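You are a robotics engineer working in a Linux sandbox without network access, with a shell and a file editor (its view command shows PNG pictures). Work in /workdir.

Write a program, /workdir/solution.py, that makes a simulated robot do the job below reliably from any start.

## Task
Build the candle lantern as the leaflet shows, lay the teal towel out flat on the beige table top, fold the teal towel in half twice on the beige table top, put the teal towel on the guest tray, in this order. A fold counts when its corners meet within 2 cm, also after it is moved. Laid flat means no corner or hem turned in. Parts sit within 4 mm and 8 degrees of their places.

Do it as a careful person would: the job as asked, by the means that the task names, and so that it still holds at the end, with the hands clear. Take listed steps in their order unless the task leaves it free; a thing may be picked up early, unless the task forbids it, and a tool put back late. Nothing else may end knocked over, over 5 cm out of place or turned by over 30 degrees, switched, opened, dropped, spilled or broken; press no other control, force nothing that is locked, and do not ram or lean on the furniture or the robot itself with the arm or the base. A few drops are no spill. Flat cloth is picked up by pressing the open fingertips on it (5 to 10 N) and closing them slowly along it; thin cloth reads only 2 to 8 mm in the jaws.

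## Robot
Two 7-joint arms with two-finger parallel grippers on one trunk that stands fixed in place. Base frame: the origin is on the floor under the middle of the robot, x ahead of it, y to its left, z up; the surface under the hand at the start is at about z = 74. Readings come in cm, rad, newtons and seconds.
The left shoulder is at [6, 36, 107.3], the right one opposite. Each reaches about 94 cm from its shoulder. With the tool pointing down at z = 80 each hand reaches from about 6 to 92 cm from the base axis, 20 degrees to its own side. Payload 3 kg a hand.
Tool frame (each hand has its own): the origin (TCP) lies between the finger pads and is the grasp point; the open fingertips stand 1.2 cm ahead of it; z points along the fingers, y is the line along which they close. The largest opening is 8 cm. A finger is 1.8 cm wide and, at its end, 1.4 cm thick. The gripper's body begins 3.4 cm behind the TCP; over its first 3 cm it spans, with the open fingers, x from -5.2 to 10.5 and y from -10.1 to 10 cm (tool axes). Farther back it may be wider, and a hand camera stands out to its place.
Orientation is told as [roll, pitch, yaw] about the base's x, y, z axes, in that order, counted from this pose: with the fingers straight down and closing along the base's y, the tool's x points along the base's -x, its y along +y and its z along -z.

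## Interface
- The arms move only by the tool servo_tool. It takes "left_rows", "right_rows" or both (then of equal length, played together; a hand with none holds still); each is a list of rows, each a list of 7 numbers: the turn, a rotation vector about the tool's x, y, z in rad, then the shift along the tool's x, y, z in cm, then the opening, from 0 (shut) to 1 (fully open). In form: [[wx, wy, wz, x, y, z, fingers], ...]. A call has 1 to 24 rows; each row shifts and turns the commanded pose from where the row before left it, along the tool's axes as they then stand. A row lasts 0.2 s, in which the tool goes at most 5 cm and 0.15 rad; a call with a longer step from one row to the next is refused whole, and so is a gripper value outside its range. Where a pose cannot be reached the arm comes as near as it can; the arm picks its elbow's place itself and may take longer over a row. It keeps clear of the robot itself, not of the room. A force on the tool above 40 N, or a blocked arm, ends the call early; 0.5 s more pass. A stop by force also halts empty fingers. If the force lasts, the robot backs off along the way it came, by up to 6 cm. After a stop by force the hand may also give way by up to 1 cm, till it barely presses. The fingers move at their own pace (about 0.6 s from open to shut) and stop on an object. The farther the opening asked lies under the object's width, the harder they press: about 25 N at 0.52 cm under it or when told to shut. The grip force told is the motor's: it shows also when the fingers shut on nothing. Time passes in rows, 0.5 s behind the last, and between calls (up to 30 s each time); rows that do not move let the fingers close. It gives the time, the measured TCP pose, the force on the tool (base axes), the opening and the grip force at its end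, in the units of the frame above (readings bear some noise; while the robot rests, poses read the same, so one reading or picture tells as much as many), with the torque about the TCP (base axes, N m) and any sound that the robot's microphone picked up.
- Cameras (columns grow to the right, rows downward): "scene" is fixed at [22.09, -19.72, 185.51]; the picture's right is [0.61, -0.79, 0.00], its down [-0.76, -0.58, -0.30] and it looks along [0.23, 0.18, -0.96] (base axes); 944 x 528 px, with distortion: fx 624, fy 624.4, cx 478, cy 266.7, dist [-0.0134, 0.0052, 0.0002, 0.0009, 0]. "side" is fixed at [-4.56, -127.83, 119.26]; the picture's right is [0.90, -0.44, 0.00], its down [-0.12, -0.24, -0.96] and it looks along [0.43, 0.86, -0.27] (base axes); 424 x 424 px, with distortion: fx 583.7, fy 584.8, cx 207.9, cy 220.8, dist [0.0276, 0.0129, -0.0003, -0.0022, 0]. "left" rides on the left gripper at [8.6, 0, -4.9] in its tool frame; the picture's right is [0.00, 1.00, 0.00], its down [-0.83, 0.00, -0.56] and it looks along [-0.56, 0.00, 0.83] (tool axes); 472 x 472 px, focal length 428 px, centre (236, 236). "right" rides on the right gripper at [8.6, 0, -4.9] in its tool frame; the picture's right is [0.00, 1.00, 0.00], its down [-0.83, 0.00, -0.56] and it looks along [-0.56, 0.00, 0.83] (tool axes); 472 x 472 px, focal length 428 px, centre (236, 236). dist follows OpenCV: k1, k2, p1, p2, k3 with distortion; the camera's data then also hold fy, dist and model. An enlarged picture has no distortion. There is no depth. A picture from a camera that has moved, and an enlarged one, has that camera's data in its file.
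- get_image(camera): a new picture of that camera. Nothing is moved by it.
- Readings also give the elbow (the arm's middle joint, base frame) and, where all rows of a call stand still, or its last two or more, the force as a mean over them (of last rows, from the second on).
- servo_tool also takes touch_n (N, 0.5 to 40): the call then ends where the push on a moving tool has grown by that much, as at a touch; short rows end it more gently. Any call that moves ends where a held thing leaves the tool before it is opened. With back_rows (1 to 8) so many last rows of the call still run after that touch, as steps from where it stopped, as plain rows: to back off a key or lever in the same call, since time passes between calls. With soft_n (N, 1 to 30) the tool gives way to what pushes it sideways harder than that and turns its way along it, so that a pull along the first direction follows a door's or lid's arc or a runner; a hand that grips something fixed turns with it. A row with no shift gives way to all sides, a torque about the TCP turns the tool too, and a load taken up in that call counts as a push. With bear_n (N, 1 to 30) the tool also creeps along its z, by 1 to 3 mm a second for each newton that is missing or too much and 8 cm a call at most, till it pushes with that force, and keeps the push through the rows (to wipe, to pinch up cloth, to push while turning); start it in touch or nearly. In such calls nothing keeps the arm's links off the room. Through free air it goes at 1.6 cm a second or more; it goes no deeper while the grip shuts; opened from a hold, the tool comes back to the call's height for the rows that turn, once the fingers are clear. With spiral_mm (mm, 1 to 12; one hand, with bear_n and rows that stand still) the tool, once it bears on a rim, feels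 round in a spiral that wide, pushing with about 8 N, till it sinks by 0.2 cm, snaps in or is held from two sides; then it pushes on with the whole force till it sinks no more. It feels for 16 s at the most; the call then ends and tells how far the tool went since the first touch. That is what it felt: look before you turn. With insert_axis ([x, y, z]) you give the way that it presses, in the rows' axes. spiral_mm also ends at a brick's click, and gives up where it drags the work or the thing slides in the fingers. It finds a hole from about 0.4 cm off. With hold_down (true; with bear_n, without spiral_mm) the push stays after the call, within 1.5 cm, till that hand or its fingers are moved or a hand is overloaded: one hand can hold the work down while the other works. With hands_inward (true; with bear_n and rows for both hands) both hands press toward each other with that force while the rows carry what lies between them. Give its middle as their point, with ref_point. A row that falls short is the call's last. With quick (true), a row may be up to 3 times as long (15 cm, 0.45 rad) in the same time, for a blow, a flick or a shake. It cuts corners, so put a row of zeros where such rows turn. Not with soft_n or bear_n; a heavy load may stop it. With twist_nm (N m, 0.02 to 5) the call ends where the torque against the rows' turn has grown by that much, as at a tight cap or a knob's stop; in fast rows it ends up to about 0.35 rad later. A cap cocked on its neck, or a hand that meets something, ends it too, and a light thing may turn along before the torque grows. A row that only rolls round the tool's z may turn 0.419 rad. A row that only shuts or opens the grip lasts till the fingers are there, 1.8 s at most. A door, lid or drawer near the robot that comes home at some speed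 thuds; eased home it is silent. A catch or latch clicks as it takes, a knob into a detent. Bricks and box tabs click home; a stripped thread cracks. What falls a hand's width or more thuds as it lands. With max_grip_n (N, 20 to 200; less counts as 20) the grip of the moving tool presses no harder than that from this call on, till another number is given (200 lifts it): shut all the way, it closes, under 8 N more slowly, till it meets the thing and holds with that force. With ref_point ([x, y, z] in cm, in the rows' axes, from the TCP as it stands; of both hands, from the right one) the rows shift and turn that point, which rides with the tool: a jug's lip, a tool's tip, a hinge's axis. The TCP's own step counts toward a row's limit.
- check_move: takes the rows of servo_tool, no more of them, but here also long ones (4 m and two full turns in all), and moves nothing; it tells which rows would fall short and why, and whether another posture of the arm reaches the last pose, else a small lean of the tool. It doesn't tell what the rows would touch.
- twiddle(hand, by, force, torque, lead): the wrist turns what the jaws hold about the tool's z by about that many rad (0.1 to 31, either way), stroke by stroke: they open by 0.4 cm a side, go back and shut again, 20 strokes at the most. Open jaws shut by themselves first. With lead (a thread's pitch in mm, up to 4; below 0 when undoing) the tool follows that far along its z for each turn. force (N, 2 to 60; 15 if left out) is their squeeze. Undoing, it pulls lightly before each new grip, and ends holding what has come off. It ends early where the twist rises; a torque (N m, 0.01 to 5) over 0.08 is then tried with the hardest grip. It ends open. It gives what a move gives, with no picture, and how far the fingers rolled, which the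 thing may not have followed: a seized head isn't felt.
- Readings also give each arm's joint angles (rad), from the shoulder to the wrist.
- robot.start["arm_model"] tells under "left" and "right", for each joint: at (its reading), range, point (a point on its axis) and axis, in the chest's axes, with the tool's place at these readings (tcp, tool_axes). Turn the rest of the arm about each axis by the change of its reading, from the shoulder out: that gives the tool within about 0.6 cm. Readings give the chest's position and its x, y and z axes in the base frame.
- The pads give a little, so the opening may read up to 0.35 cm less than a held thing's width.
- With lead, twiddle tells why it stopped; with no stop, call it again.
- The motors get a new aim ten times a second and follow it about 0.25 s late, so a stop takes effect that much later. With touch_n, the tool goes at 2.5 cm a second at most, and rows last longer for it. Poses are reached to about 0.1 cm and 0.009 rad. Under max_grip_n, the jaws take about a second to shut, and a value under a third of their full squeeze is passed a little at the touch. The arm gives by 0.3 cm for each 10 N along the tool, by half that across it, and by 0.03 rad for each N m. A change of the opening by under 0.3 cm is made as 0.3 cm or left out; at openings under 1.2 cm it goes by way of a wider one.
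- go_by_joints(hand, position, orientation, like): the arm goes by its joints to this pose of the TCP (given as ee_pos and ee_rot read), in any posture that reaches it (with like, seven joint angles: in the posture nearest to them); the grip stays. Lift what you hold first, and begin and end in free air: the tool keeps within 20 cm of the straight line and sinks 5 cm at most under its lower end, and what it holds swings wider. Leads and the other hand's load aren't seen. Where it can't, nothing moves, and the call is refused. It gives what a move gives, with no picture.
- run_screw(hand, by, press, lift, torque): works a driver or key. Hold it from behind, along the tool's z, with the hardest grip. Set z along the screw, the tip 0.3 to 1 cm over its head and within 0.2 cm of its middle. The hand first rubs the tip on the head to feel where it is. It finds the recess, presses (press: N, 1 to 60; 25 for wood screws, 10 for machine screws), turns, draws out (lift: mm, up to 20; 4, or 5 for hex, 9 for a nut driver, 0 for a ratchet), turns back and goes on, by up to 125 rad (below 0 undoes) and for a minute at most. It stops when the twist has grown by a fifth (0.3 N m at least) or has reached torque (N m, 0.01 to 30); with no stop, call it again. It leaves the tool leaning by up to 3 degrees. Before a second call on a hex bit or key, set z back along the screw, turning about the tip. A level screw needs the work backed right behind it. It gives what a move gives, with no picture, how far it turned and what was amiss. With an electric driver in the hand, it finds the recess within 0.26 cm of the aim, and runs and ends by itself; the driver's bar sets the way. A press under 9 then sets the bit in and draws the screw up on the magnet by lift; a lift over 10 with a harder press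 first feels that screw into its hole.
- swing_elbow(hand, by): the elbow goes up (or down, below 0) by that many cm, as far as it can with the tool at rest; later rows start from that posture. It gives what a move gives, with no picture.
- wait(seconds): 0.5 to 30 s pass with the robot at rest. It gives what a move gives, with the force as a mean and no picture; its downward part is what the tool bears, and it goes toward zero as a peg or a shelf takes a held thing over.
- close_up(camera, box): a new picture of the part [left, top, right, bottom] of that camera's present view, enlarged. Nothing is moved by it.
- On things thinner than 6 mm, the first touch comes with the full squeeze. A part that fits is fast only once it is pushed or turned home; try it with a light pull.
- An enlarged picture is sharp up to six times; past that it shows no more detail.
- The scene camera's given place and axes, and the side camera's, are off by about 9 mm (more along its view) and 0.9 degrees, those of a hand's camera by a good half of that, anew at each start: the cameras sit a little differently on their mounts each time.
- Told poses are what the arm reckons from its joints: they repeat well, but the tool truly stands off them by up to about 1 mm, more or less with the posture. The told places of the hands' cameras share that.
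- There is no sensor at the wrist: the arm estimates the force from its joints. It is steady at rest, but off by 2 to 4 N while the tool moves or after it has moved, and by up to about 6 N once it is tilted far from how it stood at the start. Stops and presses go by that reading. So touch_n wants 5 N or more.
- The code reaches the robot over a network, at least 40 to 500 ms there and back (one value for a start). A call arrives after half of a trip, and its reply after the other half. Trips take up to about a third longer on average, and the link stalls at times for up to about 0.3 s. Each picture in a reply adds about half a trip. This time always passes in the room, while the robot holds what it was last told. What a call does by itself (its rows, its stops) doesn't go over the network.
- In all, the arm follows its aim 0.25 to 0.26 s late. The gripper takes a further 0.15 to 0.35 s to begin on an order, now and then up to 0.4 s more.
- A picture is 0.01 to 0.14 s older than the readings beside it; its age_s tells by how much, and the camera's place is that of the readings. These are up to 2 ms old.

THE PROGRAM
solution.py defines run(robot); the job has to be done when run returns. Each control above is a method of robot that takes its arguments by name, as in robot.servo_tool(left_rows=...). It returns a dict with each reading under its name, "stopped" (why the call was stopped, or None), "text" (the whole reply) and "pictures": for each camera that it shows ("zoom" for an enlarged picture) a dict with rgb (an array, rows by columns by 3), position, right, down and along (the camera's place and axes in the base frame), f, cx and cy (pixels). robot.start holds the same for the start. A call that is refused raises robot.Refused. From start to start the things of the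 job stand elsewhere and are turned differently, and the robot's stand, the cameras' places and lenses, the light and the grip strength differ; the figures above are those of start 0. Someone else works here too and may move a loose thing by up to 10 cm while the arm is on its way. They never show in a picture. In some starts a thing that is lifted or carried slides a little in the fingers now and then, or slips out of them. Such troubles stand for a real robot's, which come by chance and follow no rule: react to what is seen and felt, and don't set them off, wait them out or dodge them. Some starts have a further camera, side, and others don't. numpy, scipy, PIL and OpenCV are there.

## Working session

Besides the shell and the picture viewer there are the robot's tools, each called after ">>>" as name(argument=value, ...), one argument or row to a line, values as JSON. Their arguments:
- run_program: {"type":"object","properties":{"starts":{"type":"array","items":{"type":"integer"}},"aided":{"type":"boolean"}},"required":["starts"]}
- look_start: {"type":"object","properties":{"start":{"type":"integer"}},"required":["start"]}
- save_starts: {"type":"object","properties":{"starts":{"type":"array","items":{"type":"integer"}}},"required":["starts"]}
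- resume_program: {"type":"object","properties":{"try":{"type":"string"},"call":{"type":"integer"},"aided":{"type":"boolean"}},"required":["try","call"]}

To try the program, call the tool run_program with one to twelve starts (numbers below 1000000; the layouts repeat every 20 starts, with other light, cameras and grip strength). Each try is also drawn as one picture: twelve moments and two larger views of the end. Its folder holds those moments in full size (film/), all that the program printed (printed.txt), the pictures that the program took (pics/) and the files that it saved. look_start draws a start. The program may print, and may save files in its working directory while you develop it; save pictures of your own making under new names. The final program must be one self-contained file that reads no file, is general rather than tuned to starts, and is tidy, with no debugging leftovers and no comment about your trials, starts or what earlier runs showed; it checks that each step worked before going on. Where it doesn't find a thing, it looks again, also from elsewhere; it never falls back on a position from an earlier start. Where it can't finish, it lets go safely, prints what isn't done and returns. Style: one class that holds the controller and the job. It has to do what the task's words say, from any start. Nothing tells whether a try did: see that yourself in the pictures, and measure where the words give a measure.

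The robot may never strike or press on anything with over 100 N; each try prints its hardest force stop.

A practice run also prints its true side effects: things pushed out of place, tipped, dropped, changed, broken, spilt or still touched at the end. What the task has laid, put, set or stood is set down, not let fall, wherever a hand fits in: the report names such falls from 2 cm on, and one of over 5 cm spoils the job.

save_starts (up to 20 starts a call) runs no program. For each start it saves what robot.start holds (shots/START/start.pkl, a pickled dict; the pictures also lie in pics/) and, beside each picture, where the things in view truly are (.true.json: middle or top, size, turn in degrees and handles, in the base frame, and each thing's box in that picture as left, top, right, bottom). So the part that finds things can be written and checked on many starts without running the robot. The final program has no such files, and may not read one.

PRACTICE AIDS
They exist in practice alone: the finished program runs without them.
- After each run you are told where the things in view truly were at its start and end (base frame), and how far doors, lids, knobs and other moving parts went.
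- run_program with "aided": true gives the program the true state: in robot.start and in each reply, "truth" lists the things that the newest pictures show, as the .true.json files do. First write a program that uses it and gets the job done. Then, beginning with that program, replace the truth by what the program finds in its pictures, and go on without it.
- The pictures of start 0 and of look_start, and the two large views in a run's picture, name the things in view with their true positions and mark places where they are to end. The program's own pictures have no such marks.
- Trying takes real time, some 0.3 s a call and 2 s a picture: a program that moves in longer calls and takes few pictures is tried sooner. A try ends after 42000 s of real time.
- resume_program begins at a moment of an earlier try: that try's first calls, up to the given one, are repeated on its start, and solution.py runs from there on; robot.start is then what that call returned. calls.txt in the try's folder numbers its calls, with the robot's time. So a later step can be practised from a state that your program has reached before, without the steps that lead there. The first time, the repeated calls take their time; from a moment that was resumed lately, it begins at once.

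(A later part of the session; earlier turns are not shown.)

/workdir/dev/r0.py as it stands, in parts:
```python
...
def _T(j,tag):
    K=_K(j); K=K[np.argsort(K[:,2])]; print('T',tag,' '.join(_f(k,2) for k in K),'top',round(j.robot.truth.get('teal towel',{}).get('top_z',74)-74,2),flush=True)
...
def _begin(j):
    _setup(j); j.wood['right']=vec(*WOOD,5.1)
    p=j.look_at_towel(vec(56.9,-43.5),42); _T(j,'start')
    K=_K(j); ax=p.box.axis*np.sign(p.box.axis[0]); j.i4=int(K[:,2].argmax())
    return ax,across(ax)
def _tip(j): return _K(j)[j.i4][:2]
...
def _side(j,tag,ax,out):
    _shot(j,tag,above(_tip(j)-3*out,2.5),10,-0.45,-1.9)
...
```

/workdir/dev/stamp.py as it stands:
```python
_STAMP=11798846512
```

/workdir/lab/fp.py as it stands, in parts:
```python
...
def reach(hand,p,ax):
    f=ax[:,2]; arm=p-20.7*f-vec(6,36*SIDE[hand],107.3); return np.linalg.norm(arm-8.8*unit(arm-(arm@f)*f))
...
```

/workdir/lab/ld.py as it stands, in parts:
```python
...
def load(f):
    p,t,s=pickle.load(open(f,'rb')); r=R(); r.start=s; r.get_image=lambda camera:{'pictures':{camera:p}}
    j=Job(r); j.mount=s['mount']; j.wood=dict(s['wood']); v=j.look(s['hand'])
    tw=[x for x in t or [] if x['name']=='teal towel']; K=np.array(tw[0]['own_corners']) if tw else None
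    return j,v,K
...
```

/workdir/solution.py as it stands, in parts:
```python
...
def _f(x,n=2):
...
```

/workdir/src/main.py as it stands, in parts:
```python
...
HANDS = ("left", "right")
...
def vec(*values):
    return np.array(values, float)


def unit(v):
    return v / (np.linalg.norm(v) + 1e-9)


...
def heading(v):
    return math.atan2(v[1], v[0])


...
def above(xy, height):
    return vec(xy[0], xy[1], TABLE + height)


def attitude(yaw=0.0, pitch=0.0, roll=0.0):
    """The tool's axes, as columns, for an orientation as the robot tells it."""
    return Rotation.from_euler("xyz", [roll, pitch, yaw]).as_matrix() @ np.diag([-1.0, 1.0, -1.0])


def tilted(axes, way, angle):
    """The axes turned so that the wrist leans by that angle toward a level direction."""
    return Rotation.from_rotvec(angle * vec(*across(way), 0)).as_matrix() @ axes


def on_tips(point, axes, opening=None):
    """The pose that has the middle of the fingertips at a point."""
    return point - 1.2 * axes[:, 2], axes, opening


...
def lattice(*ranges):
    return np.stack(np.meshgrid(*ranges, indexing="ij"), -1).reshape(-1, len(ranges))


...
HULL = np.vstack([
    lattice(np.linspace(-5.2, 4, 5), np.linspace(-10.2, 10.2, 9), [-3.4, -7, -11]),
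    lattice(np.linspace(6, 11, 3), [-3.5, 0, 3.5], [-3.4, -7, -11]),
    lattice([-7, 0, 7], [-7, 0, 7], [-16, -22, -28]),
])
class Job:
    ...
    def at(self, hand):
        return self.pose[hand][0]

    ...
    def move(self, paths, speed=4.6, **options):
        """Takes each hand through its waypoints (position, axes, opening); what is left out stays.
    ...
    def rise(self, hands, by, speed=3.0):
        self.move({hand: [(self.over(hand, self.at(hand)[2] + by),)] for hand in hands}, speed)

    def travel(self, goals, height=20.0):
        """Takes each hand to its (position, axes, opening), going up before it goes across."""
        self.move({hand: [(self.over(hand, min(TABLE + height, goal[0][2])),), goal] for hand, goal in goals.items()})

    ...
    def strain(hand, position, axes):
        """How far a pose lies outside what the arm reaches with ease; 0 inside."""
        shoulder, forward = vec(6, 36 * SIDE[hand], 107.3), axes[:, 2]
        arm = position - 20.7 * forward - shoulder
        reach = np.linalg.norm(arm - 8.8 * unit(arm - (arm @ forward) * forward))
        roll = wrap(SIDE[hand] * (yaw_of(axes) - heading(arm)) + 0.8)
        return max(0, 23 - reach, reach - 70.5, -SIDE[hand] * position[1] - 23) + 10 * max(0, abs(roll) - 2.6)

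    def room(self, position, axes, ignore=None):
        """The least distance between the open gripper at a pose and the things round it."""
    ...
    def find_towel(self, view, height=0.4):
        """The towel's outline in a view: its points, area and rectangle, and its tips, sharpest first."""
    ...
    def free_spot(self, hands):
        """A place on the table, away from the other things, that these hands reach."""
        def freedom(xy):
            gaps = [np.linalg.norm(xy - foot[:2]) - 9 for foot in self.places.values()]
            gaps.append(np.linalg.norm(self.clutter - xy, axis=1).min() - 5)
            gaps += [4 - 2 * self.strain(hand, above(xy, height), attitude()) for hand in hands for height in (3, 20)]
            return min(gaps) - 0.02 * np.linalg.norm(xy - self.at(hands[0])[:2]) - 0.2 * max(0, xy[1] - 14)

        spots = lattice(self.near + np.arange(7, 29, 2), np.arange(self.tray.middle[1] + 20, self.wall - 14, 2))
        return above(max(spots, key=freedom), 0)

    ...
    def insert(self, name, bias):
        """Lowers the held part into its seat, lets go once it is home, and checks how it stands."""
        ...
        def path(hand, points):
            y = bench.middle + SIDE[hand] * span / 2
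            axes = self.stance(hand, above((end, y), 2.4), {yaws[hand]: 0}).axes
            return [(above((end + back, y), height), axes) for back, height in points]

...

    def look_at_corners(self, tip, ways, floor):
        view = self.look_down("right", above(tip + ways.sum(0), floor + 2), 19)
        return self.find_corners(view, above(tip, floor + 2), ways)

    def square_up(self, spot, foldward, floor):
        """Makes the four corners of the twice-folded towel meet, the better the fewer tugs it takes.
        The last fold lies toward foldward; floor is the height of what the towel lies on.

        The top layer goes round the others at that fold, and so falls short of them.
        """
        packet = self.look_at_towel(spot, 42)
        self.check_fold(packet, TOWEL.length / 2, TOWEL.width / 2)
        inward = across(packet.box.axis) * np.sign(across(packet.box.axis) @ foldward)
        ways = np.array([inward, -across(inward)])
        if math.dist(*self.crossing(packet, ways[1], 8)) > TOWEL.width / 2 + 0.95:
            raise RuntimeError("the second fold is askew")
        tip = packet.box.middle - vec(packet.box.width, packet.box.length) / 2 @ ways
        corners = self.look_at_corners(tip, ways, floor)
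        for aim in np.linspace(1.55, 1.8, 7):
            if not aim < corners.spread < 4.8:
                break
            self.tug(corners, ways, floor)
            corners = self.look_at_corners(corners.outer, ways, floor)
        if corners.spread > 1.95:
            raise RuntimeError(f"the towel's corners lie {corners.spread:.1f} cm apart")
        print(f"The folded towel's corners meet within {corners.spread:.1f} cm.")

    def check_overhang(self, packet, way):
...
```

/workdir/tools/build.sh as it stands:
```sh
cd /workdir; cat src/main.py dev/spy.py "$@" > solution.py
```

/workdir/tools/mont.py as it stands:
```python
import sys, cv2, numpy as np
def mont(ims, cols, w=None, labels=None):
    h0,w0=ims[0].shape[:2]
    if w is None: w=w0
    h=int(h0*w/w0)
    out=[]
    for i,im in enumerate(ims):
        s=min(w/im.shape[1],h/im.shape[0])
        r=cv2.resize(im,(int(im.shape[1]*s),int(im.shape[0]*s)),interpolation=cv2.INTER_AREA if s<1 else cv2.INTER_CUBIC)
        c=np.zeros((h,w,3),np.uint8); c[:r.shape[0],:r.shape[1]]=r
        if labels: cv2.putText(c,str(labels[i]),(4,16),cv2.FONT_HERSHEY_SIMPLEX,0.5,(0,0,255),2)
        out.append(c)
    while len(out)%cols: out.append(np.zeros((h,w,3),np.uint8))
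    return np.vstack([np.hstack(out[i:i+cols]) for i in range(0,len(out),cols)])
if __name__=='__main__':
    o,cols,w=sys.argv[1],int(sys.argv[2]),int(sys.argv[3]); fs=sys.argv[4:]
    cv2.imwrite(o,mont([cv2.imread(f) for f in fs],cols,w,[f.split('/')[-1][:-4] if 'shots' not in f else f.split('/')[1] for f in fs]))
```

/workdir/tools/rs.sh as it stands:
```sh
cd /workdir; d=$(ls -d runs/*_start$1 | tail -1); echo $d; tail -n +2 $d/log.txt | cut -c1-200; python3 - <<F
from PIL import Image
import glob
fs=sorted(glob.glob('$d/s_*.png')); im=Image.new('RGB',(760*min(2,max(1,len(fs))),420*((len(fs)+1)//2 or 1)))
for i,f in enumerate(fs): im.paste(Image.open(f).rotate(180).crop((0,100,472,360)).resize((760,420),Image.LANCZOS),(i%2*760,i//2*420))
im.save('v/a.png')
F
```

```bash
sh /workdir/tools/rs.sh 523
```

```text
runs/061_start523
T start [65.20 -36.00 0.90] [65.90 -35.80 1.40] [65.10 -34.50 2.20] [64.60 -35.70 4.20] top 4.3
[[ 0.25873605 -0.96594806]
 [-0.96594806 -0.25873605]] [-0.96594806 -0.25873605]
(outer=[65.33 -34.37] top=[64.64 -35.27] lag=[0.70 0.90] spread=1.14)
   h 1.07 [-0.3, -0.8, 9.9] room -0.8 y [-0.26 0.96 -0.15]
T p1 pressed [65.20 -36.00 0.70] [65.10 -34.60 1.00] [66.00 -35.90 1.10] [64.70 -35.40 1.40] top 4.1
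T p1 up [65.20 -36.00 0.90] [65.90 -35.80 1.40] [65.10 -34.60 2.20] [64.70 -35.40 3.20] top 4.2
   h 1.27 [-2.8, -1.4, 3.1] room -0.4 y [-0.26 0.96 -0.15]
T p2 pressed [65.20 -36.00 0.90] [65.90 -35.80 1.60] [64.90 -34.50 2.20] [64.10 -35.30 3.10] top 4.2
T p2 up [65.20 -36.00 0.90] [66.00 -35.80 1.40] [65.10 -34.60 2.10] [64.80 -35.50 3.20] top 4.2
   h 1.29 [-1.5, 0.5, 3.5] room -0.4 y [-0.26 0.96 -0.15]
T p3 pressed [65.20 -36.00 0.90] [66.00 -35.80 1.50] [65.00 -34.50 2.20] [64.40 -35.40 3.60] top 4.2
T p3 up [65.20 -36.00 0.90] [66.00 -35.80 1.40] [65.10 -34.60 2.20] [64.90 -35.50 3.20] top 4.2
(outer=[65.39 -34.40] top=[64.76 -35.35] lag=[0.75 0.85] spread=1.13)
   h 1.07 [-2.7, -0.2, 10.7] room -1.2 y [-0.26 0.96 -0.15]
T p4 pressed [65.30 -36.00 0.70] [65.10 -34.60 0.80] [66.00 -35.80 0.90] [65.00 -35.40 1.30] top 4.1
T p4 up [65.20 -36.00 0.90] [66.00 -35.80 1.40] [65.10 -34.50 2.10] [65.00 -35.50 3.20] top 4.1
shot a [68.2 -31.4 85.8] room 5.1 strain 3.0
END 538.4 real 52
```

View /workdir/v/a.png

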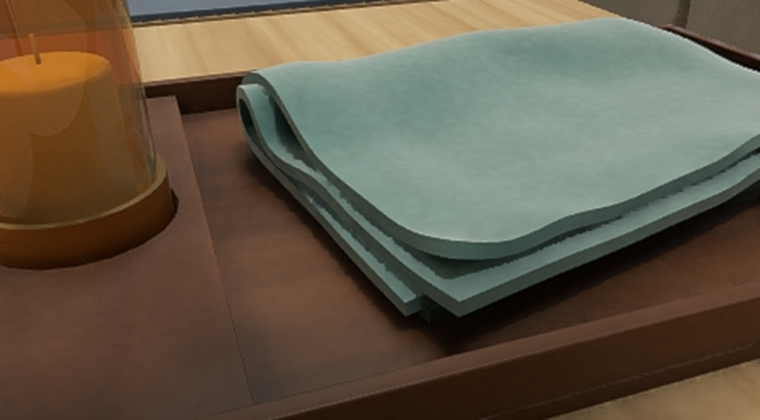

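```bash
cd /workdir
python3 - <<'E'
s=open('src/main.py').read()
old='''    def look_at_corners(self, tip, ways, floor):'''
new='''    def smooth(self, corners, ways, floor):
        """Presses the top corner down, which pinching leaves bent up, with the outer fingertip on its very tip."""
        outward, opening = -unit(ways.sum(0)), 3.1
        axes = tilted(attitude(heading(outward) - math.pi / 2), outward, 0.15)

        def pose(height):
            return on_tips(above(corners.top - 0.7 * outward, floor + height) - opening / 2 * axes[:, 1], axes, opening)

        self.travel({"right": pose(12)})
        self.move({"right": [pose(4.6)]}, 3)
        self.move({"right": [pose(0.8)]}, 0.5, touch_n=10)
        self.rise(["right"], 7, 2)

    def look_at_corners(self, tip, ways, floor):'''
assert s.count(old)==1; s=s.replace(old,new)
old='''            corners = self.look_at_corners(corners.outer, ways, floor)
        if corners.spread > 1.95:'''
new='''            corners = self.look_at_corners(corners.outer, ways, floor)
        if corners.spread < 2.3:
            self.smooth(corners, ways, floor)
            corners = self.look_at_corners(corners.outer, ways, floor)
        if corners.spread > 1.95:'''
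assert s.count(old)==1; s=s.replace(old,new)
open('src/main.py','w').write(s)
E
cat > dev/r5.py <<'E'
def _job(j):
    ax,out=_begin(j); ways=np.array([-out,-ax])
    c=j.look_at_corners(_tip(j),ways,0.6); print(_f(c))
    for i in range(2):
        j.smooth(c,ways,0.6); _T(j,'smoothed'); print(j.state['right_joint angles'])
        c=j.look_at_corners(c.outer,ways,0.6); print(_f(c))
    _side(j,'a',ax,out)
E
echo "_STAMP=1$(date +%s)" > dev/stamp.py; sh tools/build.sh dev/stamp.py dev/r0.py dev/r5.py; python3 -m py_compile solution.py && echo ok
cat > lab/sm1.py <<'E'
import runpy,numpy as np,pickle,json,glob,math
g=runpy.run_path('/workdir/src/main.py'); globals().update(g)
for i in range(20):
    class R: start=pickle.load(open(f'/workdir/shots/{i}/start.pkl','rb'))
    T={t['name']+('_top' if 'top' in t else ''):t for f in glob.glob(f'/workdir/shots/{i}/pics/*.true.json') for t in json.load(open(f))['things']}
    j=Job(R); m=vec(*T['guest tray']['centre'][:2]); cx,cy=m+(13,34.5); j.near,j.wall=cx-34,cy+64
    j.tray=Record(middle=m,axis=vec(1,0)); j.pocket=above(m+(13.5,0),1.55)
    a=math.radians(T['leaflet']['yaw']+90); n=vec(math.cos(a),math.sin(a)); j.leaflet=Record(foot=vec(*T['leaflet']['centre'][:2])-9.65*n,back=n)
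    bay=m-(3.5,0); out=[]; G=Job.room.__globals__; F=G['FINGERS'].copy(); G['FINGERS']=F*(1,.5,1)+(0,0,-1.5)
    for rot,c in ((0,(13,6)),(0,(13,10)),(-.1,(12.5,5)),(.3,(8,10)),(.15,(11,9))):
        outward=vec(math.cos(.785+rot),math.sin(.785+rot)); axes=tilted(attitude(heading(outward)-math.pi/2),outward,.15)
        p=on_tips(above(bay+c-.7*outward,1.5)-1.55*axes[:,1],axes)
        out.append(f"{j.room(*p[:2]):.1f}/{j.strain('right',*p[:2]):.0f}")
    G['FINGERS']=F
    print(i,round(cx,1),round(cy,1),*out)
E
python3 lab/sm1.py; cat lab/ld.py; cat runs/057_start550/printed.txt | cut -c1-120; cat runs/057_start544/printed.txt | cut -c1-120
```

```text
ok
0 63.4 -14.0 -2.1/0 0.7/0 -2.3/0 1.3/0 1.0/0
1 63.4 -9.0 -2.1/0 0.7/0 -2.3/0 1.3/0 1.0/0
2 58.4 -4.0 -2.1/0 0.7/0 -2.3/0 1.3/0 1.0/0
3 73.4 -9.0 -2.1/0 0.7/0 -2.3/0 1.3/0 1.0/0
4 58.4 1.0 -2.1/0 0.7/0 -2.3/0 1.3/0 1.0/0
5 73.4 -4.0 -2.1/0 0.7/0 -2.3/0 1.3/0 1.0/0
6 73.4 -4.0 -2.1/0 0.7/0 -2.3/0 1.3/0 1.0/0
7 68.4 -4.0 -2.1/0 0.7/0 -2.3/0 1.3/0 1.0/0
8 58.4 1.0 -2.1/0 0.7/0 -2.3/0 1.3/0 1.0/0
9 68.4 -9.0 -2.1/0 0.7/0 -2.3/0 1.3/0 1.0/0
10 68.4 -14.0 -2.1/0 0.7/0 -2.3/0 1.3/0 1.0/0
11 68.4 1.0 -2.1/0 0.7/0 -2.3/0 1.3/0 1.0/0
12 68.4 -4.0 -2.1/0 0.7/0 -2.3/0 1.3/0 1.0/0
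13 78.4 1.0 -2.1/0 0.7/0 -2.3/0 1.3/0 1.0/0
import sys,pickle,glob,re,numpy as np,cv2
sys.path.insert(0,'/workdir/src'); import importlib, main as M
from main import *
class R: pass
def load(f):
    p,t,s=pickle.load(open(f,'rb')); r=R(); r.start=s; r.get_image=lambda camera:{'pictures':{camera:p}}
    j=Job(r); j.mount=s['mount']; j.wood=dict(s['wood']); v=j.look(s['hand'])
    tw=[x for x in t or [] if x['name']=='teal towel']; K=np.array(tw[0]['own_corners']) if tw else None
    return j,v,K
def looks(run):
    for d in sorted(glob.glob(f'/workdir/runs/{run}_start*')):
        for l in open(d+'/log.txt'):
            if m:=re.search(r' look_at_towel .*area (\d+) .* v(\d+)',l):
                yield d.split('start')[1],int(m[2]),int(m[1]),glob.glob(f'{d}/p{int(m[2]):03d}*.pkl')[0]
def show(ims,cols,W=300,name='a'):
    ims=[cv2.resize(i,(W,W*i.shape[0]//i.shape[1]),interpolation=cv2.INTER_AREA) for i in ims]
    while len(ims)%cols: ims.append(ims[0]*0)
    cv2.imwrite(f'/workdir/v/{name}.png',np.vstack([np.hstack(ims[i:i+cols]) for i in range(0,len(ims),cols)]))
def img(v):
    im=v.picture['rgb'][:350,:,::-1].astype(np.float32); return np.ascontiguousarray(np.clip(im*170/np.percentile(im,80),0,255).astype(np.uint8))
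Setback: stopped in row 5 (right hand): the force on the tool passed its limit at 40 N (the readings are from after the 
The cup stands in its seat.
The candle stands in its seat.
The chimney stands in its seat.
The towel lies flat, 44.9 by 30.2 cm.
The folded towel's corners meet within 1.3 cm.
The folded towel's corners meet within 1.1 cm.
Done: the lantern is built and the folded towel lies on the tray.
The cup stands in its seat.
The candle stands in its seat.
The chimney stands in its seat.
Setback: stopped in row 17 (left hand): the held thing left the tool; the commanded pose is now the measured one
The towel lies flat, 44.8 by 30.3 cm.
The folded towel's corners meet within 1.3 cm.
The folded towel's corners meet within 1.5 cm.
Done: the lantern is built and the folded towel lies on the tray.Traceback (most recent call last):
  File "/workdir/lab/sm1.py", line 8, in <module>
    a=math.radians(T['leaflet']['yaw']+90); n=vec(math.cos(a),math.sin(a)); j.leaflet=Record(foot=vec(*T['leaflet']['centre'][:2])-9.65*n,back=n)
                   ~^^^^^^^^^^^
KeyError: 'leaflet'
```

>>> resume_program(
  try="056_start523",
  call=264,
  aided=true,
)

```text
start 523: the program ran to its end; ended at 533 s after 20 calls; force stops 0; side effects: none; picture: runs/062_start523/film.png
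truly, at the start (base frame, cm): brass candle cup middle [50.6, 40.7, 75.1], turned 177.0 degrees; votive candle middle [66.5, 25.8, 76.7], turned 173.0 degrees; amber glass chimney middle [48.2, 25.6, 78.2], turned -119.0 degrees; teal towel middle [63.6, -11.4, 76.0], its own corners [[57.9, -7.9, 74.3], [67.7, 1.0, 74.7], [70.7, -23.5, 74.3], [51.0, -14.4, 74.6]], 28% lying open; beige table top top [73.4, -9.0, 74.0], turned -90.0 degrees; guest tray top [56.9, -43.5, 74.6], turned -90.0 degrees; guest tray middle [60.4, -43.5, 75.1], turned -90.0 degrees; leaflet middle [85.2, 2.9, 87.3], turned -91.0 degrees
truly, at the end (base frame, cm): brass candle cup middle [74.0, -43.6, 75.7], turned -170.0 degrees; votive candle middle [74.0, -43.6, 77.7], turned 171.0 degrees; amber glass chimney middle [73.9, -43.5, 79.2], turned -119.0 degrees; teal towel middle [56.4, -44.4, 75.9], its own corners [[65.1, -34.6, 76.1], [65.9, -35.9, 75.4], [65.2, -36.0, 74.9], [64.8, -35.4, 77.2]], 26% lying open; beige table top top [73.4, -9.0, 74.0], turned -90.0 degrees; guest tray top [56.9, -43.5, 74.6], turned -90.0 degrees; guest tray middle [60.4, -43.5, 75.1], turned -90.0 degrees; leaflet middle [85.2, 2.9, 87.3], turned -91.0 degrees
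```

```bash
sh /workdir/tools/rs.sh 523; cat /workdir/runs/062_start523/arm.txt | cut -c1-260 | sed -n 3,12p
```

```text
runs/062_start523
T start [65.20 -36.00 0.90] [65.90 -35.80 1.40] [65.10 -34.50 2.20] [64.60 -35.70 4.20] top 4.3
(outer=[65.33 -34.37] top=[64.69 -35.26] lag=[0.70 0.85] spread=1.10)
T smoothed [65.20 -36.00 0.90] [65.90 -35.90 1.40] [65.10 -34.50 2.10] [64.70 -35.40 3.20] top 4.3
[0.124, 0.469, -0.12, 2.063, -0.115, 0.689, 0.627]
(outer=[65.34 -34.41] top=[64.46 -35.37] lag=[0.70 1.10] spread=1.30)
T smoothed [65.20 -36.00 0.90] [65.90 -35.90 1.40] [65.10 -34.60 2.10] [64.80 -35.40 3.20] top 4.3
[0.126, 0.466, -0.122, 2.068, -0.117, 0.691, 0.637]
(outer=[65.36 -34.46] top=[64.77 -35.19] lag=[0.55 0.75] spread=0.93)
shot a [68.0 -31.3 85.8] room 5.2 strain 3.0
END 532.5 real 35
5 504.2 [] [58.0, 41.01, 118.01] [10.21, 36.42, 139.71] [1.2, 0.2, 1.5] 7.96 [63.68, -37.1, 88.04] [25.59, -34.5, 133.41] [-1.5, -0.4, -0.5] 3.1 [-0.106, -0.126, 0.009, 1.932, 0.002, 1.337, -0.101]
6 505.5 [] [58.01, 41.02, 118.0] [10.21, 36.42, 139.71] [0.7, 1.7, 0.5] 7.96 [63.69, -36.96, 80.59] [29.3, -34.21, 130.21] [-0.5, 0.0, 1.2] 3.1 [-0.106, -0.126, 0.009, 1.932, 0.002, 1.337, -0.101]
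7 507.9 [] [57.98, 41.03, 118.02] [10.21, 36.42, 139.71] [0.1, 1.2, 0.2] 7.96 [63.67, -37.01, 77.07] [31.0, -33.99, 128.19] [-3.4, 1.3, 5.4] 3.1 [-0.106, -0.126, 0.009, 1.932, 0.002, 1.337, -0.101]
8 509.5 [] [58.0, 41.01, 118.0] [10.21, 36.42, 139.71] [0.0, 0.4, 0.5] 7.96 [63.65, -37.02, 83.9] [27.6, -34.31, 131.79] [-0.9, -0.1, -1.5] 3.1 [-0.106, -0.126, 0.009, 1.932, 0.002, 1.337, -0.101]
9 512.4 [] [57.99, 41.03, 118.01] [10.21, 36.42, 139.71] [0.5, -0.3, 2.1] 7.96 [67.57, -32.55, 86.71] [33.21, -32.29, 125.01] [-1.9, -0.2, 0.3] 7.98 [-0.106, -0.126, 0.009, 1.932, 0.002, 1.337, -0.101]
11 515.5 [] [58.0, 41.01, 118.01] [10.21, 36.42, 139.71] [1.3, -0.5, 0.0] 7.96 [63.41, -37.15, 88.03] [25.28, -34.58, 133.62] [0.0, 0.3, -1.7] 3.15 [-0.106, -0.126, 0.009, 1.932, 0.002, 1.337, -0.101]
12 516.9 [] [58.0, 41.02, 118.01] [10.21, 36.42, 139.71] [1.1, -0.3, 0.1] 7.96 [63.43, -37.21, 80.52] [29.19, -34.21, 130.19] [0.8, -1.4, 0.5] 3.15 [-0.106, -0.126, 0.009, 1.932, 0.002, 1.337, -0.101]
13 519.2 [] [57.99, 41.02, 118.01] [10.21, 36.42, 139.71] [1.2, -0.4, 0.0] 7.96 [63.48, -37.16, 77.12] [30.91, -33.99, 128.29] [-3.5, 1.0, 5.3] 3.13 [-0.106, -0.126, 0.009, 1.932, 0.002, 1.337, -0.101]
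14 520.8 [] [58.0, 41.01, 118.0] [10.21, 36.42, 139.71] [1.2, -0.2, 0.1] 7.96 [63.46, -37.11, 83.91] [27.49, -34.31, 131.8] [0.1, 0.1, -0.4] 3.15 [-0.106, -0.126, 0.009, 1.932, 0.002, 1.337, -0.101]
15 523.8 [] [58.0, 41.02, 118.01] [10.21, 36.42, 139.71] [-1.0, -0.5, 2.5] 7.96 [67.64, -32.65, 86.77] [33.11, -32.41, 125.09] [-1.6, -1.5, -0.8] 7.98 [-0.106, -0.126, 0.009, 1.932, 0.002, 1.337, -0.101]
```

```bash
cd /workdir; awk 'NR>=28 && NR<=92' runs/057_start550/calls.txt | awk '{printf "%s:%s%s ", $1, $2, ($4=="get_image"?"I":($4=="servo_tool"?"":$4))}'; echo; ls runs/057_start550/pics | grep png | sed -n 14,40p | tr '\n' ' '; python3 tools/mont.py v/a.png 6 260 $(ls runs/057_start550/pics/*.png | sed -n 19,36p)
```

```text
28:56.1 29:56.6I 30:59.8 31:60.2I 32:62.3 33:63.0I 34:65.8 35:66.3I 36:72.5 37:75.8 38:76.3I 39:78.6 40:79.1I 41:82.0 42:84.7 43:85.2I 44:87.5 45:88.0I 46:90.7 47:92.9 48:95.8 49:98.1 50:103.0 51:105.7 52:107.5 53:109.6 54:112.6 55:116.6 56:117.1I 57:119.4 58:119.9I 59:122.7 60:124.8 61:125.4I 62:128.4 63:131.9 64:134.3 65:134.8I 66:137.3 67:139.3 68:140.4 69:143.1 70:148.5 71:151.2 72:152.8 73:154.9 74:157.6 75:159.7 76:160.2I 77:163.6 78:164.2I 79:166.4 80:166.9I 81:169.7 82:171.8 83:172.3I 84:175.4 85:177.4 86:179.8 87:180.3I 88:182.8 89:184.9 90:203.5 91:205.9 92:207.5 
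025_right.png 027_right.png 030_right.png 033_right.png 037_left.png 039_left.png 042_left.png 044_left.png 048_right.png 051_right.png 055_left.png 057_left.png 073_right.png 075_right.png 079_right.png 084_right.png 098_right.png 100_right.png 103_right.png 106_right.png 111_right.png 120_right.png 123_right.png 125_right.png 128_right.png 133_right.png 141_right.png 
```

View /workdir/v/a.png

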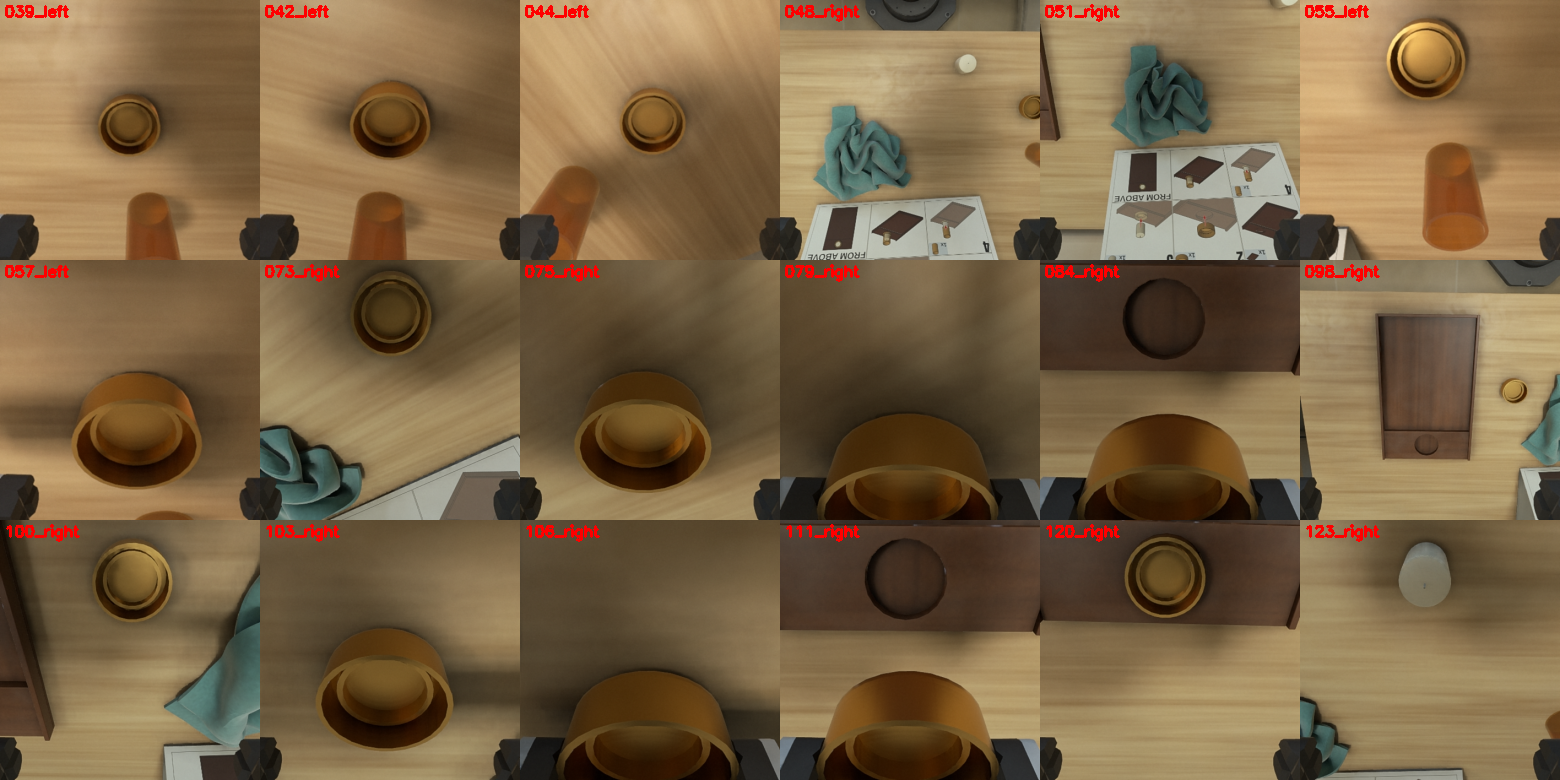

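```bash
cd /workdir; python3 - <<'E'
s=open('src/main.py').read()
a=s.index('    def smooth(self'); b=s.index('    def look_at_corners(')
s=s[:a]+'''    def smooth(self, corners, ways, floor):
        """Presses down the top corner, which pinching leaves bent up, with the outer fingertip on its very
        tip; unless the lantern stands too near for that."""
        outward, opening = -unit(ways.sum(0)), 3.1
        axes = tilted(attitude(heading(outward) - math.pi / 2, -0.2), outward, 0.15)

        def pose(height):
            return on_tips(above(corners.top - 0.7 * outward, floor + height) - opening / 2 * axes[:, 1], axes, opening)

        if self.room(*pose(2.6)[:2]) > 0:
            self.travel({"right": pose(12)})
            self.move({"right": [pose(4.6)]}, 3)
            self.move({"right": [pose(0.8)]}, 0.5, touch_n=10)
            self.rise(["right"], 7, 2)

'''+s[b:]
open('src/main.py','w').write(s)
E
cat > lab/sm1.py <<'E'
import runpy,numpy as np,pickle,json,glob,math
g=runpy.run_path('/workdir/src/main.py'); globals().update(g)
for i in (0,3,4,13):
    class R: start=pickle.load(open(f'/workdir/shots/{i}/start.pkl','rb'))
    T={t['name']+('_top' if 'top' in t else ''):t for f in glob.glob(f'/workdir/shots/{i}/pics/*.true.json') for t in json.load(open(f))['things']}
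    j=Job(R); m=vec(*T['guest tray']['centre'][:2]); cx,cy=m+(13,34.5); j.near,j.wall=cx-34,cy+64
    j.tray=Record(middle=m,axis=vec(1,0)); j.pocket=above(m+(13.5,0),1.55)
    a=math.radians(T['leaflet']['yaw']+90); n=vec(math.cos(a),math.sin(a)); j.leaflet=Record(foot=vec(*T['leaflet']['centre'][:2])-9.65*n,back=n)
    bay=m-(3.5,0); out=[]
    for rot,c in ((0,(13,6)),(0,(11.5,6)),(0,(10.5,5.7)),(-.1,(11,5)),(.3,(8,10)),(.15,(9.7,6.1)),(.25,(7.8,7.5))):
        outward=vec(math.cos(.785+rot),math.sin(.785+rot)); axes=tilted(attitude(heading(outward)-math.pi/2,-.2),outward,.15)
        P=lambda h:on_tips(above(bay+c-.7*outward,.6+h)-1.55*axes[:,1],axes)
        H=P(1.0)[0]+lattice(np.linspace(-5.2,4,20),np.linspace(-10.2,10.2,40),[-3.4,-5,-7])@axes.T
        true=np.maximum(np.linalg.norm(H[:,:2]-j.pocket[:2],axis=1)-2.6,H[:,2]-83.45).min()
        low=(P(0.8)[0]+HULL@axes.T)[:,2].min()-74
        out.append(f"{j.room(*P(2.6)[:2]):.1f}({true:.1f},low {low:.1f})")
    print(i,*out)
E
python3 lab/sm1.py
cat > lab/fs1.py <<'E'
import sys; sys.path.insert(0,'/workdir/lab')
from ld import *
import json,math
def spot(j,hands,w,edge):
    def freedom(xy):
        gaps = [np.linalg.norm(xy - foot[:2]) - 9 for foot in j.places.values()]
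        gaps.append(np.linalg.norm(j.clutter - xy, axis=1).min() - 5)
        gaps += [4 - 2 * j.strain(hand, above(xy, height), attitude()) for hand in hands for height in (3, 20)]
        return min(gaps) - 0.02 * np.linalg.norm(xy - j.at(hands[0])[:2]) - 0.2 * max(0, xy[1] - 14)-w*max(0,j.near+edge-xy[0]),min(gaps)
    spots = lattice(j.near + np.arange(7, 29, 2), np.arange(j.tray.middle[1] + 20, j.wall - 14, 2))
    s=max(spots,key=lambda s:freedom(s)[0]); return s,freedom(s)[1]
seen=set()
for d in sorted(glob.glob('/workdir/runs/04[3-9]_start*')):
    n=int(d.split('start')[1])%20
    if n in seen: continue
    f=sorted(glob.glob(d+'/p*look_at_towel_r.pkl'))
    if not f: continue
    seen.add(n); j,v,K=load(f[0]); t=j.find_towel(v); j.clutter=t.points[::20]
    T={t['name']+('_top' if 'top' in t else ''):t for f in glob.glob(f'/workdir/shots/{n}/pics/*.true.json') for t in json.load(open(f))['things']}
    m=vec(*T['guest tray']['centre'][:2]); j.near,j.wall=m[0]-21,m[1]+98.5; j.tray=Record(middle=m)
    P={k:above(T[N]['centre'],0) for k,N in (('cup','brass candle cup'),('candle','votive candle'),('chimney','amber glass chimney'))}
    row=[]
    for name,rest in (('cup',('candle','chimney')),('candle',('chimney',)),('chimney',())):
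        j.places={k:P[k] for k in rest}; j.pose['left']=(P[name],attitude())
        for w in (0,0.3):
            s,g=spot(j,HANDS,w,15); row.append(f"({s[0]-j.near:2.0f},{s[1]:3.0f} g{g:4.1f})")
        row.append('|')
    print(f'{n:2d} near {j.near:.0f}',*row)
E
python3 lab/fs1.py | sort -n
```

```text
0 -1.1(0.3,low 3.4) 0.1(1.4,low 3.4) 0.5(1.8,low 3.4) -0.5(0.9,low 3.4) 1.4(5.8,low 3.4) 0.9(2.7,low 3.4) 0.9(5.0,low 3.4)
3 -1.1(0.3,low 3.4) 0.1(1.4,low 3.4) 0.5(1.8,low 3.4) -0.5(0.9,low 3.4) 1.4(5.8,low 3.4) 0.9(2.7,low 3.4) 0.9(5.0,low 3.4)
4 -1.1(0.3,low 3.4) 0.1(1.4,low 3.4) 0.5(1.8,low 3.4) -0.5(0.9,low 3.4) 1.4(5.8,low 3.4) 0.9(2.7,low 3.4) 0.9(5.0,low 3.4)
13 -1.1(0.3,low 3.4) 0.1(1.4,low 3.4) 0.5(1.8,low 3.4) -0.5(0.9,low 3.4) 1.4(5.8,low 3.4) 0.9(2.7,low 3.4) 0.9(5.0,low 3.4)
 0 near 29 (15, 10 g 4.0) (15, 10 g 4.0) | ( 7, 14 g 4.0) (15, 10 g 4.0) | (21, 14 g 4.0) (21, 14 g 4.0) |
 1 near 29 ( 7, 12 g 4.0) (15, 12 g 4.0) | (19, 12 g 4.0) (19, 12 g 4.0) | (27, 12 g 4.0) (27, 12 g 4.0) |
 2 near 24 (17, 14 g 4.0) (17, 14 g 4.0) | (17, 14 g 4.0) (17, 14 g 4.0) | (17, 14 g 4.0) (17, 14 g 4.0) |
 3 near 39 (11, 12 g 4.0) (15, 12 g 4.0) | (27, 12 g 4.0) (27, 12 g 4.0) | ( 9, 12 g 4.0) (15, 12 g 4.0) |
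 4 near 24 ( 7, 16 g 4.0) (15, 20 g 4.0) | ( 7, 16 g 4.0) (19, 20 g 4.0) | ( 9,-14 g 4.0) (19, 20 g 4.0) |
 5 near 39 ( 7, 14 g 4.0) (15, 18 g 4.0) | ( 7, 14 g 4.0) (15, 18 g 4.0) | ( 7, 14 g 4.0) (15, 18 g 4.0) |
 6 near 39 (13, 14 g 4.0) (15, 16 g 4.0) | (13, 14 g 4.0) (17, 16 g 4.0) | ( 9, 14 g 4.0) (15, 16 g 4.0) |
 7 near 34 (25, 14 g 4.0) (25, 14 g 4.0) | ( 7, 14 g 4.0) (15, 14 g 4.0) | (13, 14 g 4.0) (15, 14 g 4.0) |
 8 near 24 ( 7, 14 g 4.0) (15, 20 g 3.8) | ( 7, 14 g 4.0) (15, 20 g 3.8) | ( 7, 14 g 4.0) (15, 20 g 3.8) |
 9 near 34 (23, 12 g 4.0) (23, 12 g 4.0) | (23, 12 g 4.0) (23, 12 g 4.0) | (27, 12 g 4.0) (27, 12 g 4.0) |
10 near 34 (21, 14 g 4.0) (21, 14 g 4.0) | ( 7, 12 g 4.0) (15, 12 g 4.0) | (27, 14 g 4.0) (27, 14 g 4.0) |
11 near 34 ( 7, 14 g 4.0) (13, 18 g 3.7) | ( 7, 14 g 4.0) (15, 20 g 4.0) | ( 7, 14 g 4.0) (15, 20 g 4.0) |
12 near 34 (15, 14 g 4.0) (15, 14 g 4.0) | (15, 14 g 4.0) (15, 14 g 4.0) | (15, 14 g 4.0) (15, 14 g 4.0) |
13 near 44 ( 7, 12 g 4.0) (15, 12 g 4.0) | (17, 12 g 4.0) (17, 12 g 4.0) | (17, 12 g 4.0) (17, 12 g 4.0) |
14 near 44 ( 9, 14 g 4.0) (15, 14 g 4.0) | (17, 14 g 4.0) (17, 14 g 4.0) | (21, 14 g 4.0) (21, 14 g 4.0) |
15 near 39 ( 7, 12 g 4.0) (15, 16 g 4.0) | ( 7, 12 g 4.0) (15, 16 g 4.0) | ( 7, 12 g 4.0) (15, 16 g 4.0) |
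16 near 34 ( 7, 14 g 4.0) (15, 14 g 4.0) | (23, 14 g 4.0) (23, 14 g 4.0) | ( 7, 14 g 4.0) (15, 14 g 4.0) |
17 near 34 (11, 12 g 4.0) (17, 16 g 4.0) | (11, 12 g 4.0) (15, 16 g 4.0) | (11, 12 g 4.0) (17, 16 g 4.0) |
18 near 39 ( 7, 14 g 4.0) (15, 14 g 4.0) | (27, 14 g 4.0) (27, 14 g 4.0) | (27, 14 g 4.0) (27, 14 g 4.0) |
19 near 29 (11,  8 g 4.0) (17,-22 g 4.0) | (11,  8 g 4.0) (15,-22 g 4.0) | (11, 12 g 4.0) (15, 12 g 4.0) |
```

```bash
cd /workdir; python3 - <<'E'
s=open('src/main.py').read()
old='''        """A place on the table, away from the other things, that these hands reach."""'''
new='''        """A place on the table, away from its edge and the other things, that these hands reach."""'''
assert s.count(old)==1; s=s.replace(old,new)
old='''            return min(gaps) - 0.02 * np.linalg.norm(xy - self.at(hands[0])[:2]) - 0.2 * max(0, xy[1] - 14)
'''
new='''            return (min(gaps) - 0.02 * np.linalg.norm(xy - self.at(hands[0])[:2])
                    - 0.2 * max(0, abs(xy[1]) - 14) - 0.3 * max(0, self.near + 15 - xy[0]))
'''
assert s.count(old)==1; s=s.replace(old,new)
open('src/main.py','w').write(s)
E
cp src/main.py src/main_v14.py; cp src/main.py solution.py; diff src/final_v13.py solution.py; awk 'length>120' solution.py | wc -l; python3 tools/mock.py 2 2>&1 | tail -12
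```

```text
783c783
<         """A place on the table, away from the other things, that these hands reach."""
---
>         """A place on the table, away from its edge and the other things, that these hands reach."""
788c788,789
<             return min(gaps) - 0.02 * np.linalg.norm(xy - self.at(hands[0])[:2]) - 0.2 * max(0, xy[1] - 14)
---
>             return (min(gaps) - 0.02 * np.linalg.norm(xy - self.at(hands[0])[:2])
>                     - 0.2 * max(0, abs(xy[1]) - 14) - 0.3 * max(0, self.near + 15 - xy[0]))
1303a1305,1319
>     def smooth(self, corners, ways, floor):
>         """Presses down the top corner, which pinching leaves bent up, with the outer fingertip on its very
>         tip; unless the lantern stands too near for that."""
>         outward, opening = -unit(ways.sum(0)), 3.1
>         axes = tilted(attitude(heading(outward) - math.pi / 2, -0.2), outward, 0.15)
> 
>         def pose(height):
>             return on_tips(above(corners.top - 0.7 * outward, floor + height) - opening / 2 * axes[:, 1], axes, opening)
> 
>         if self.room(*pose(2.6)[:2]) > 0:
>             self.travel({"right": pose(12)})
>             self.move({"right": [pose(4.6)]}, 3)
>             self.move({"right": [pose(0.8)]}, 0.5, touch_n=10)
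>             self.rise(["right"], 7, 2)
> 
1325a1342,1344
>             corners = self.look_at_corners(corners.outer, ways, floor)
>         if corners.spread < 2.3:
>             self.smooth(corners, ways, floor)
0
The cup stands in its seat.
The candle stands in its seat.
The chimney stands in its seat.
The towel lies flat, 44.6 by 29.6 cm.
The folded towel's corners meet within 0.9 cm.
The folded towel's corners meet within 0.9 cm.
Done: the lantern is built and the folded towel lies on the tray.
```

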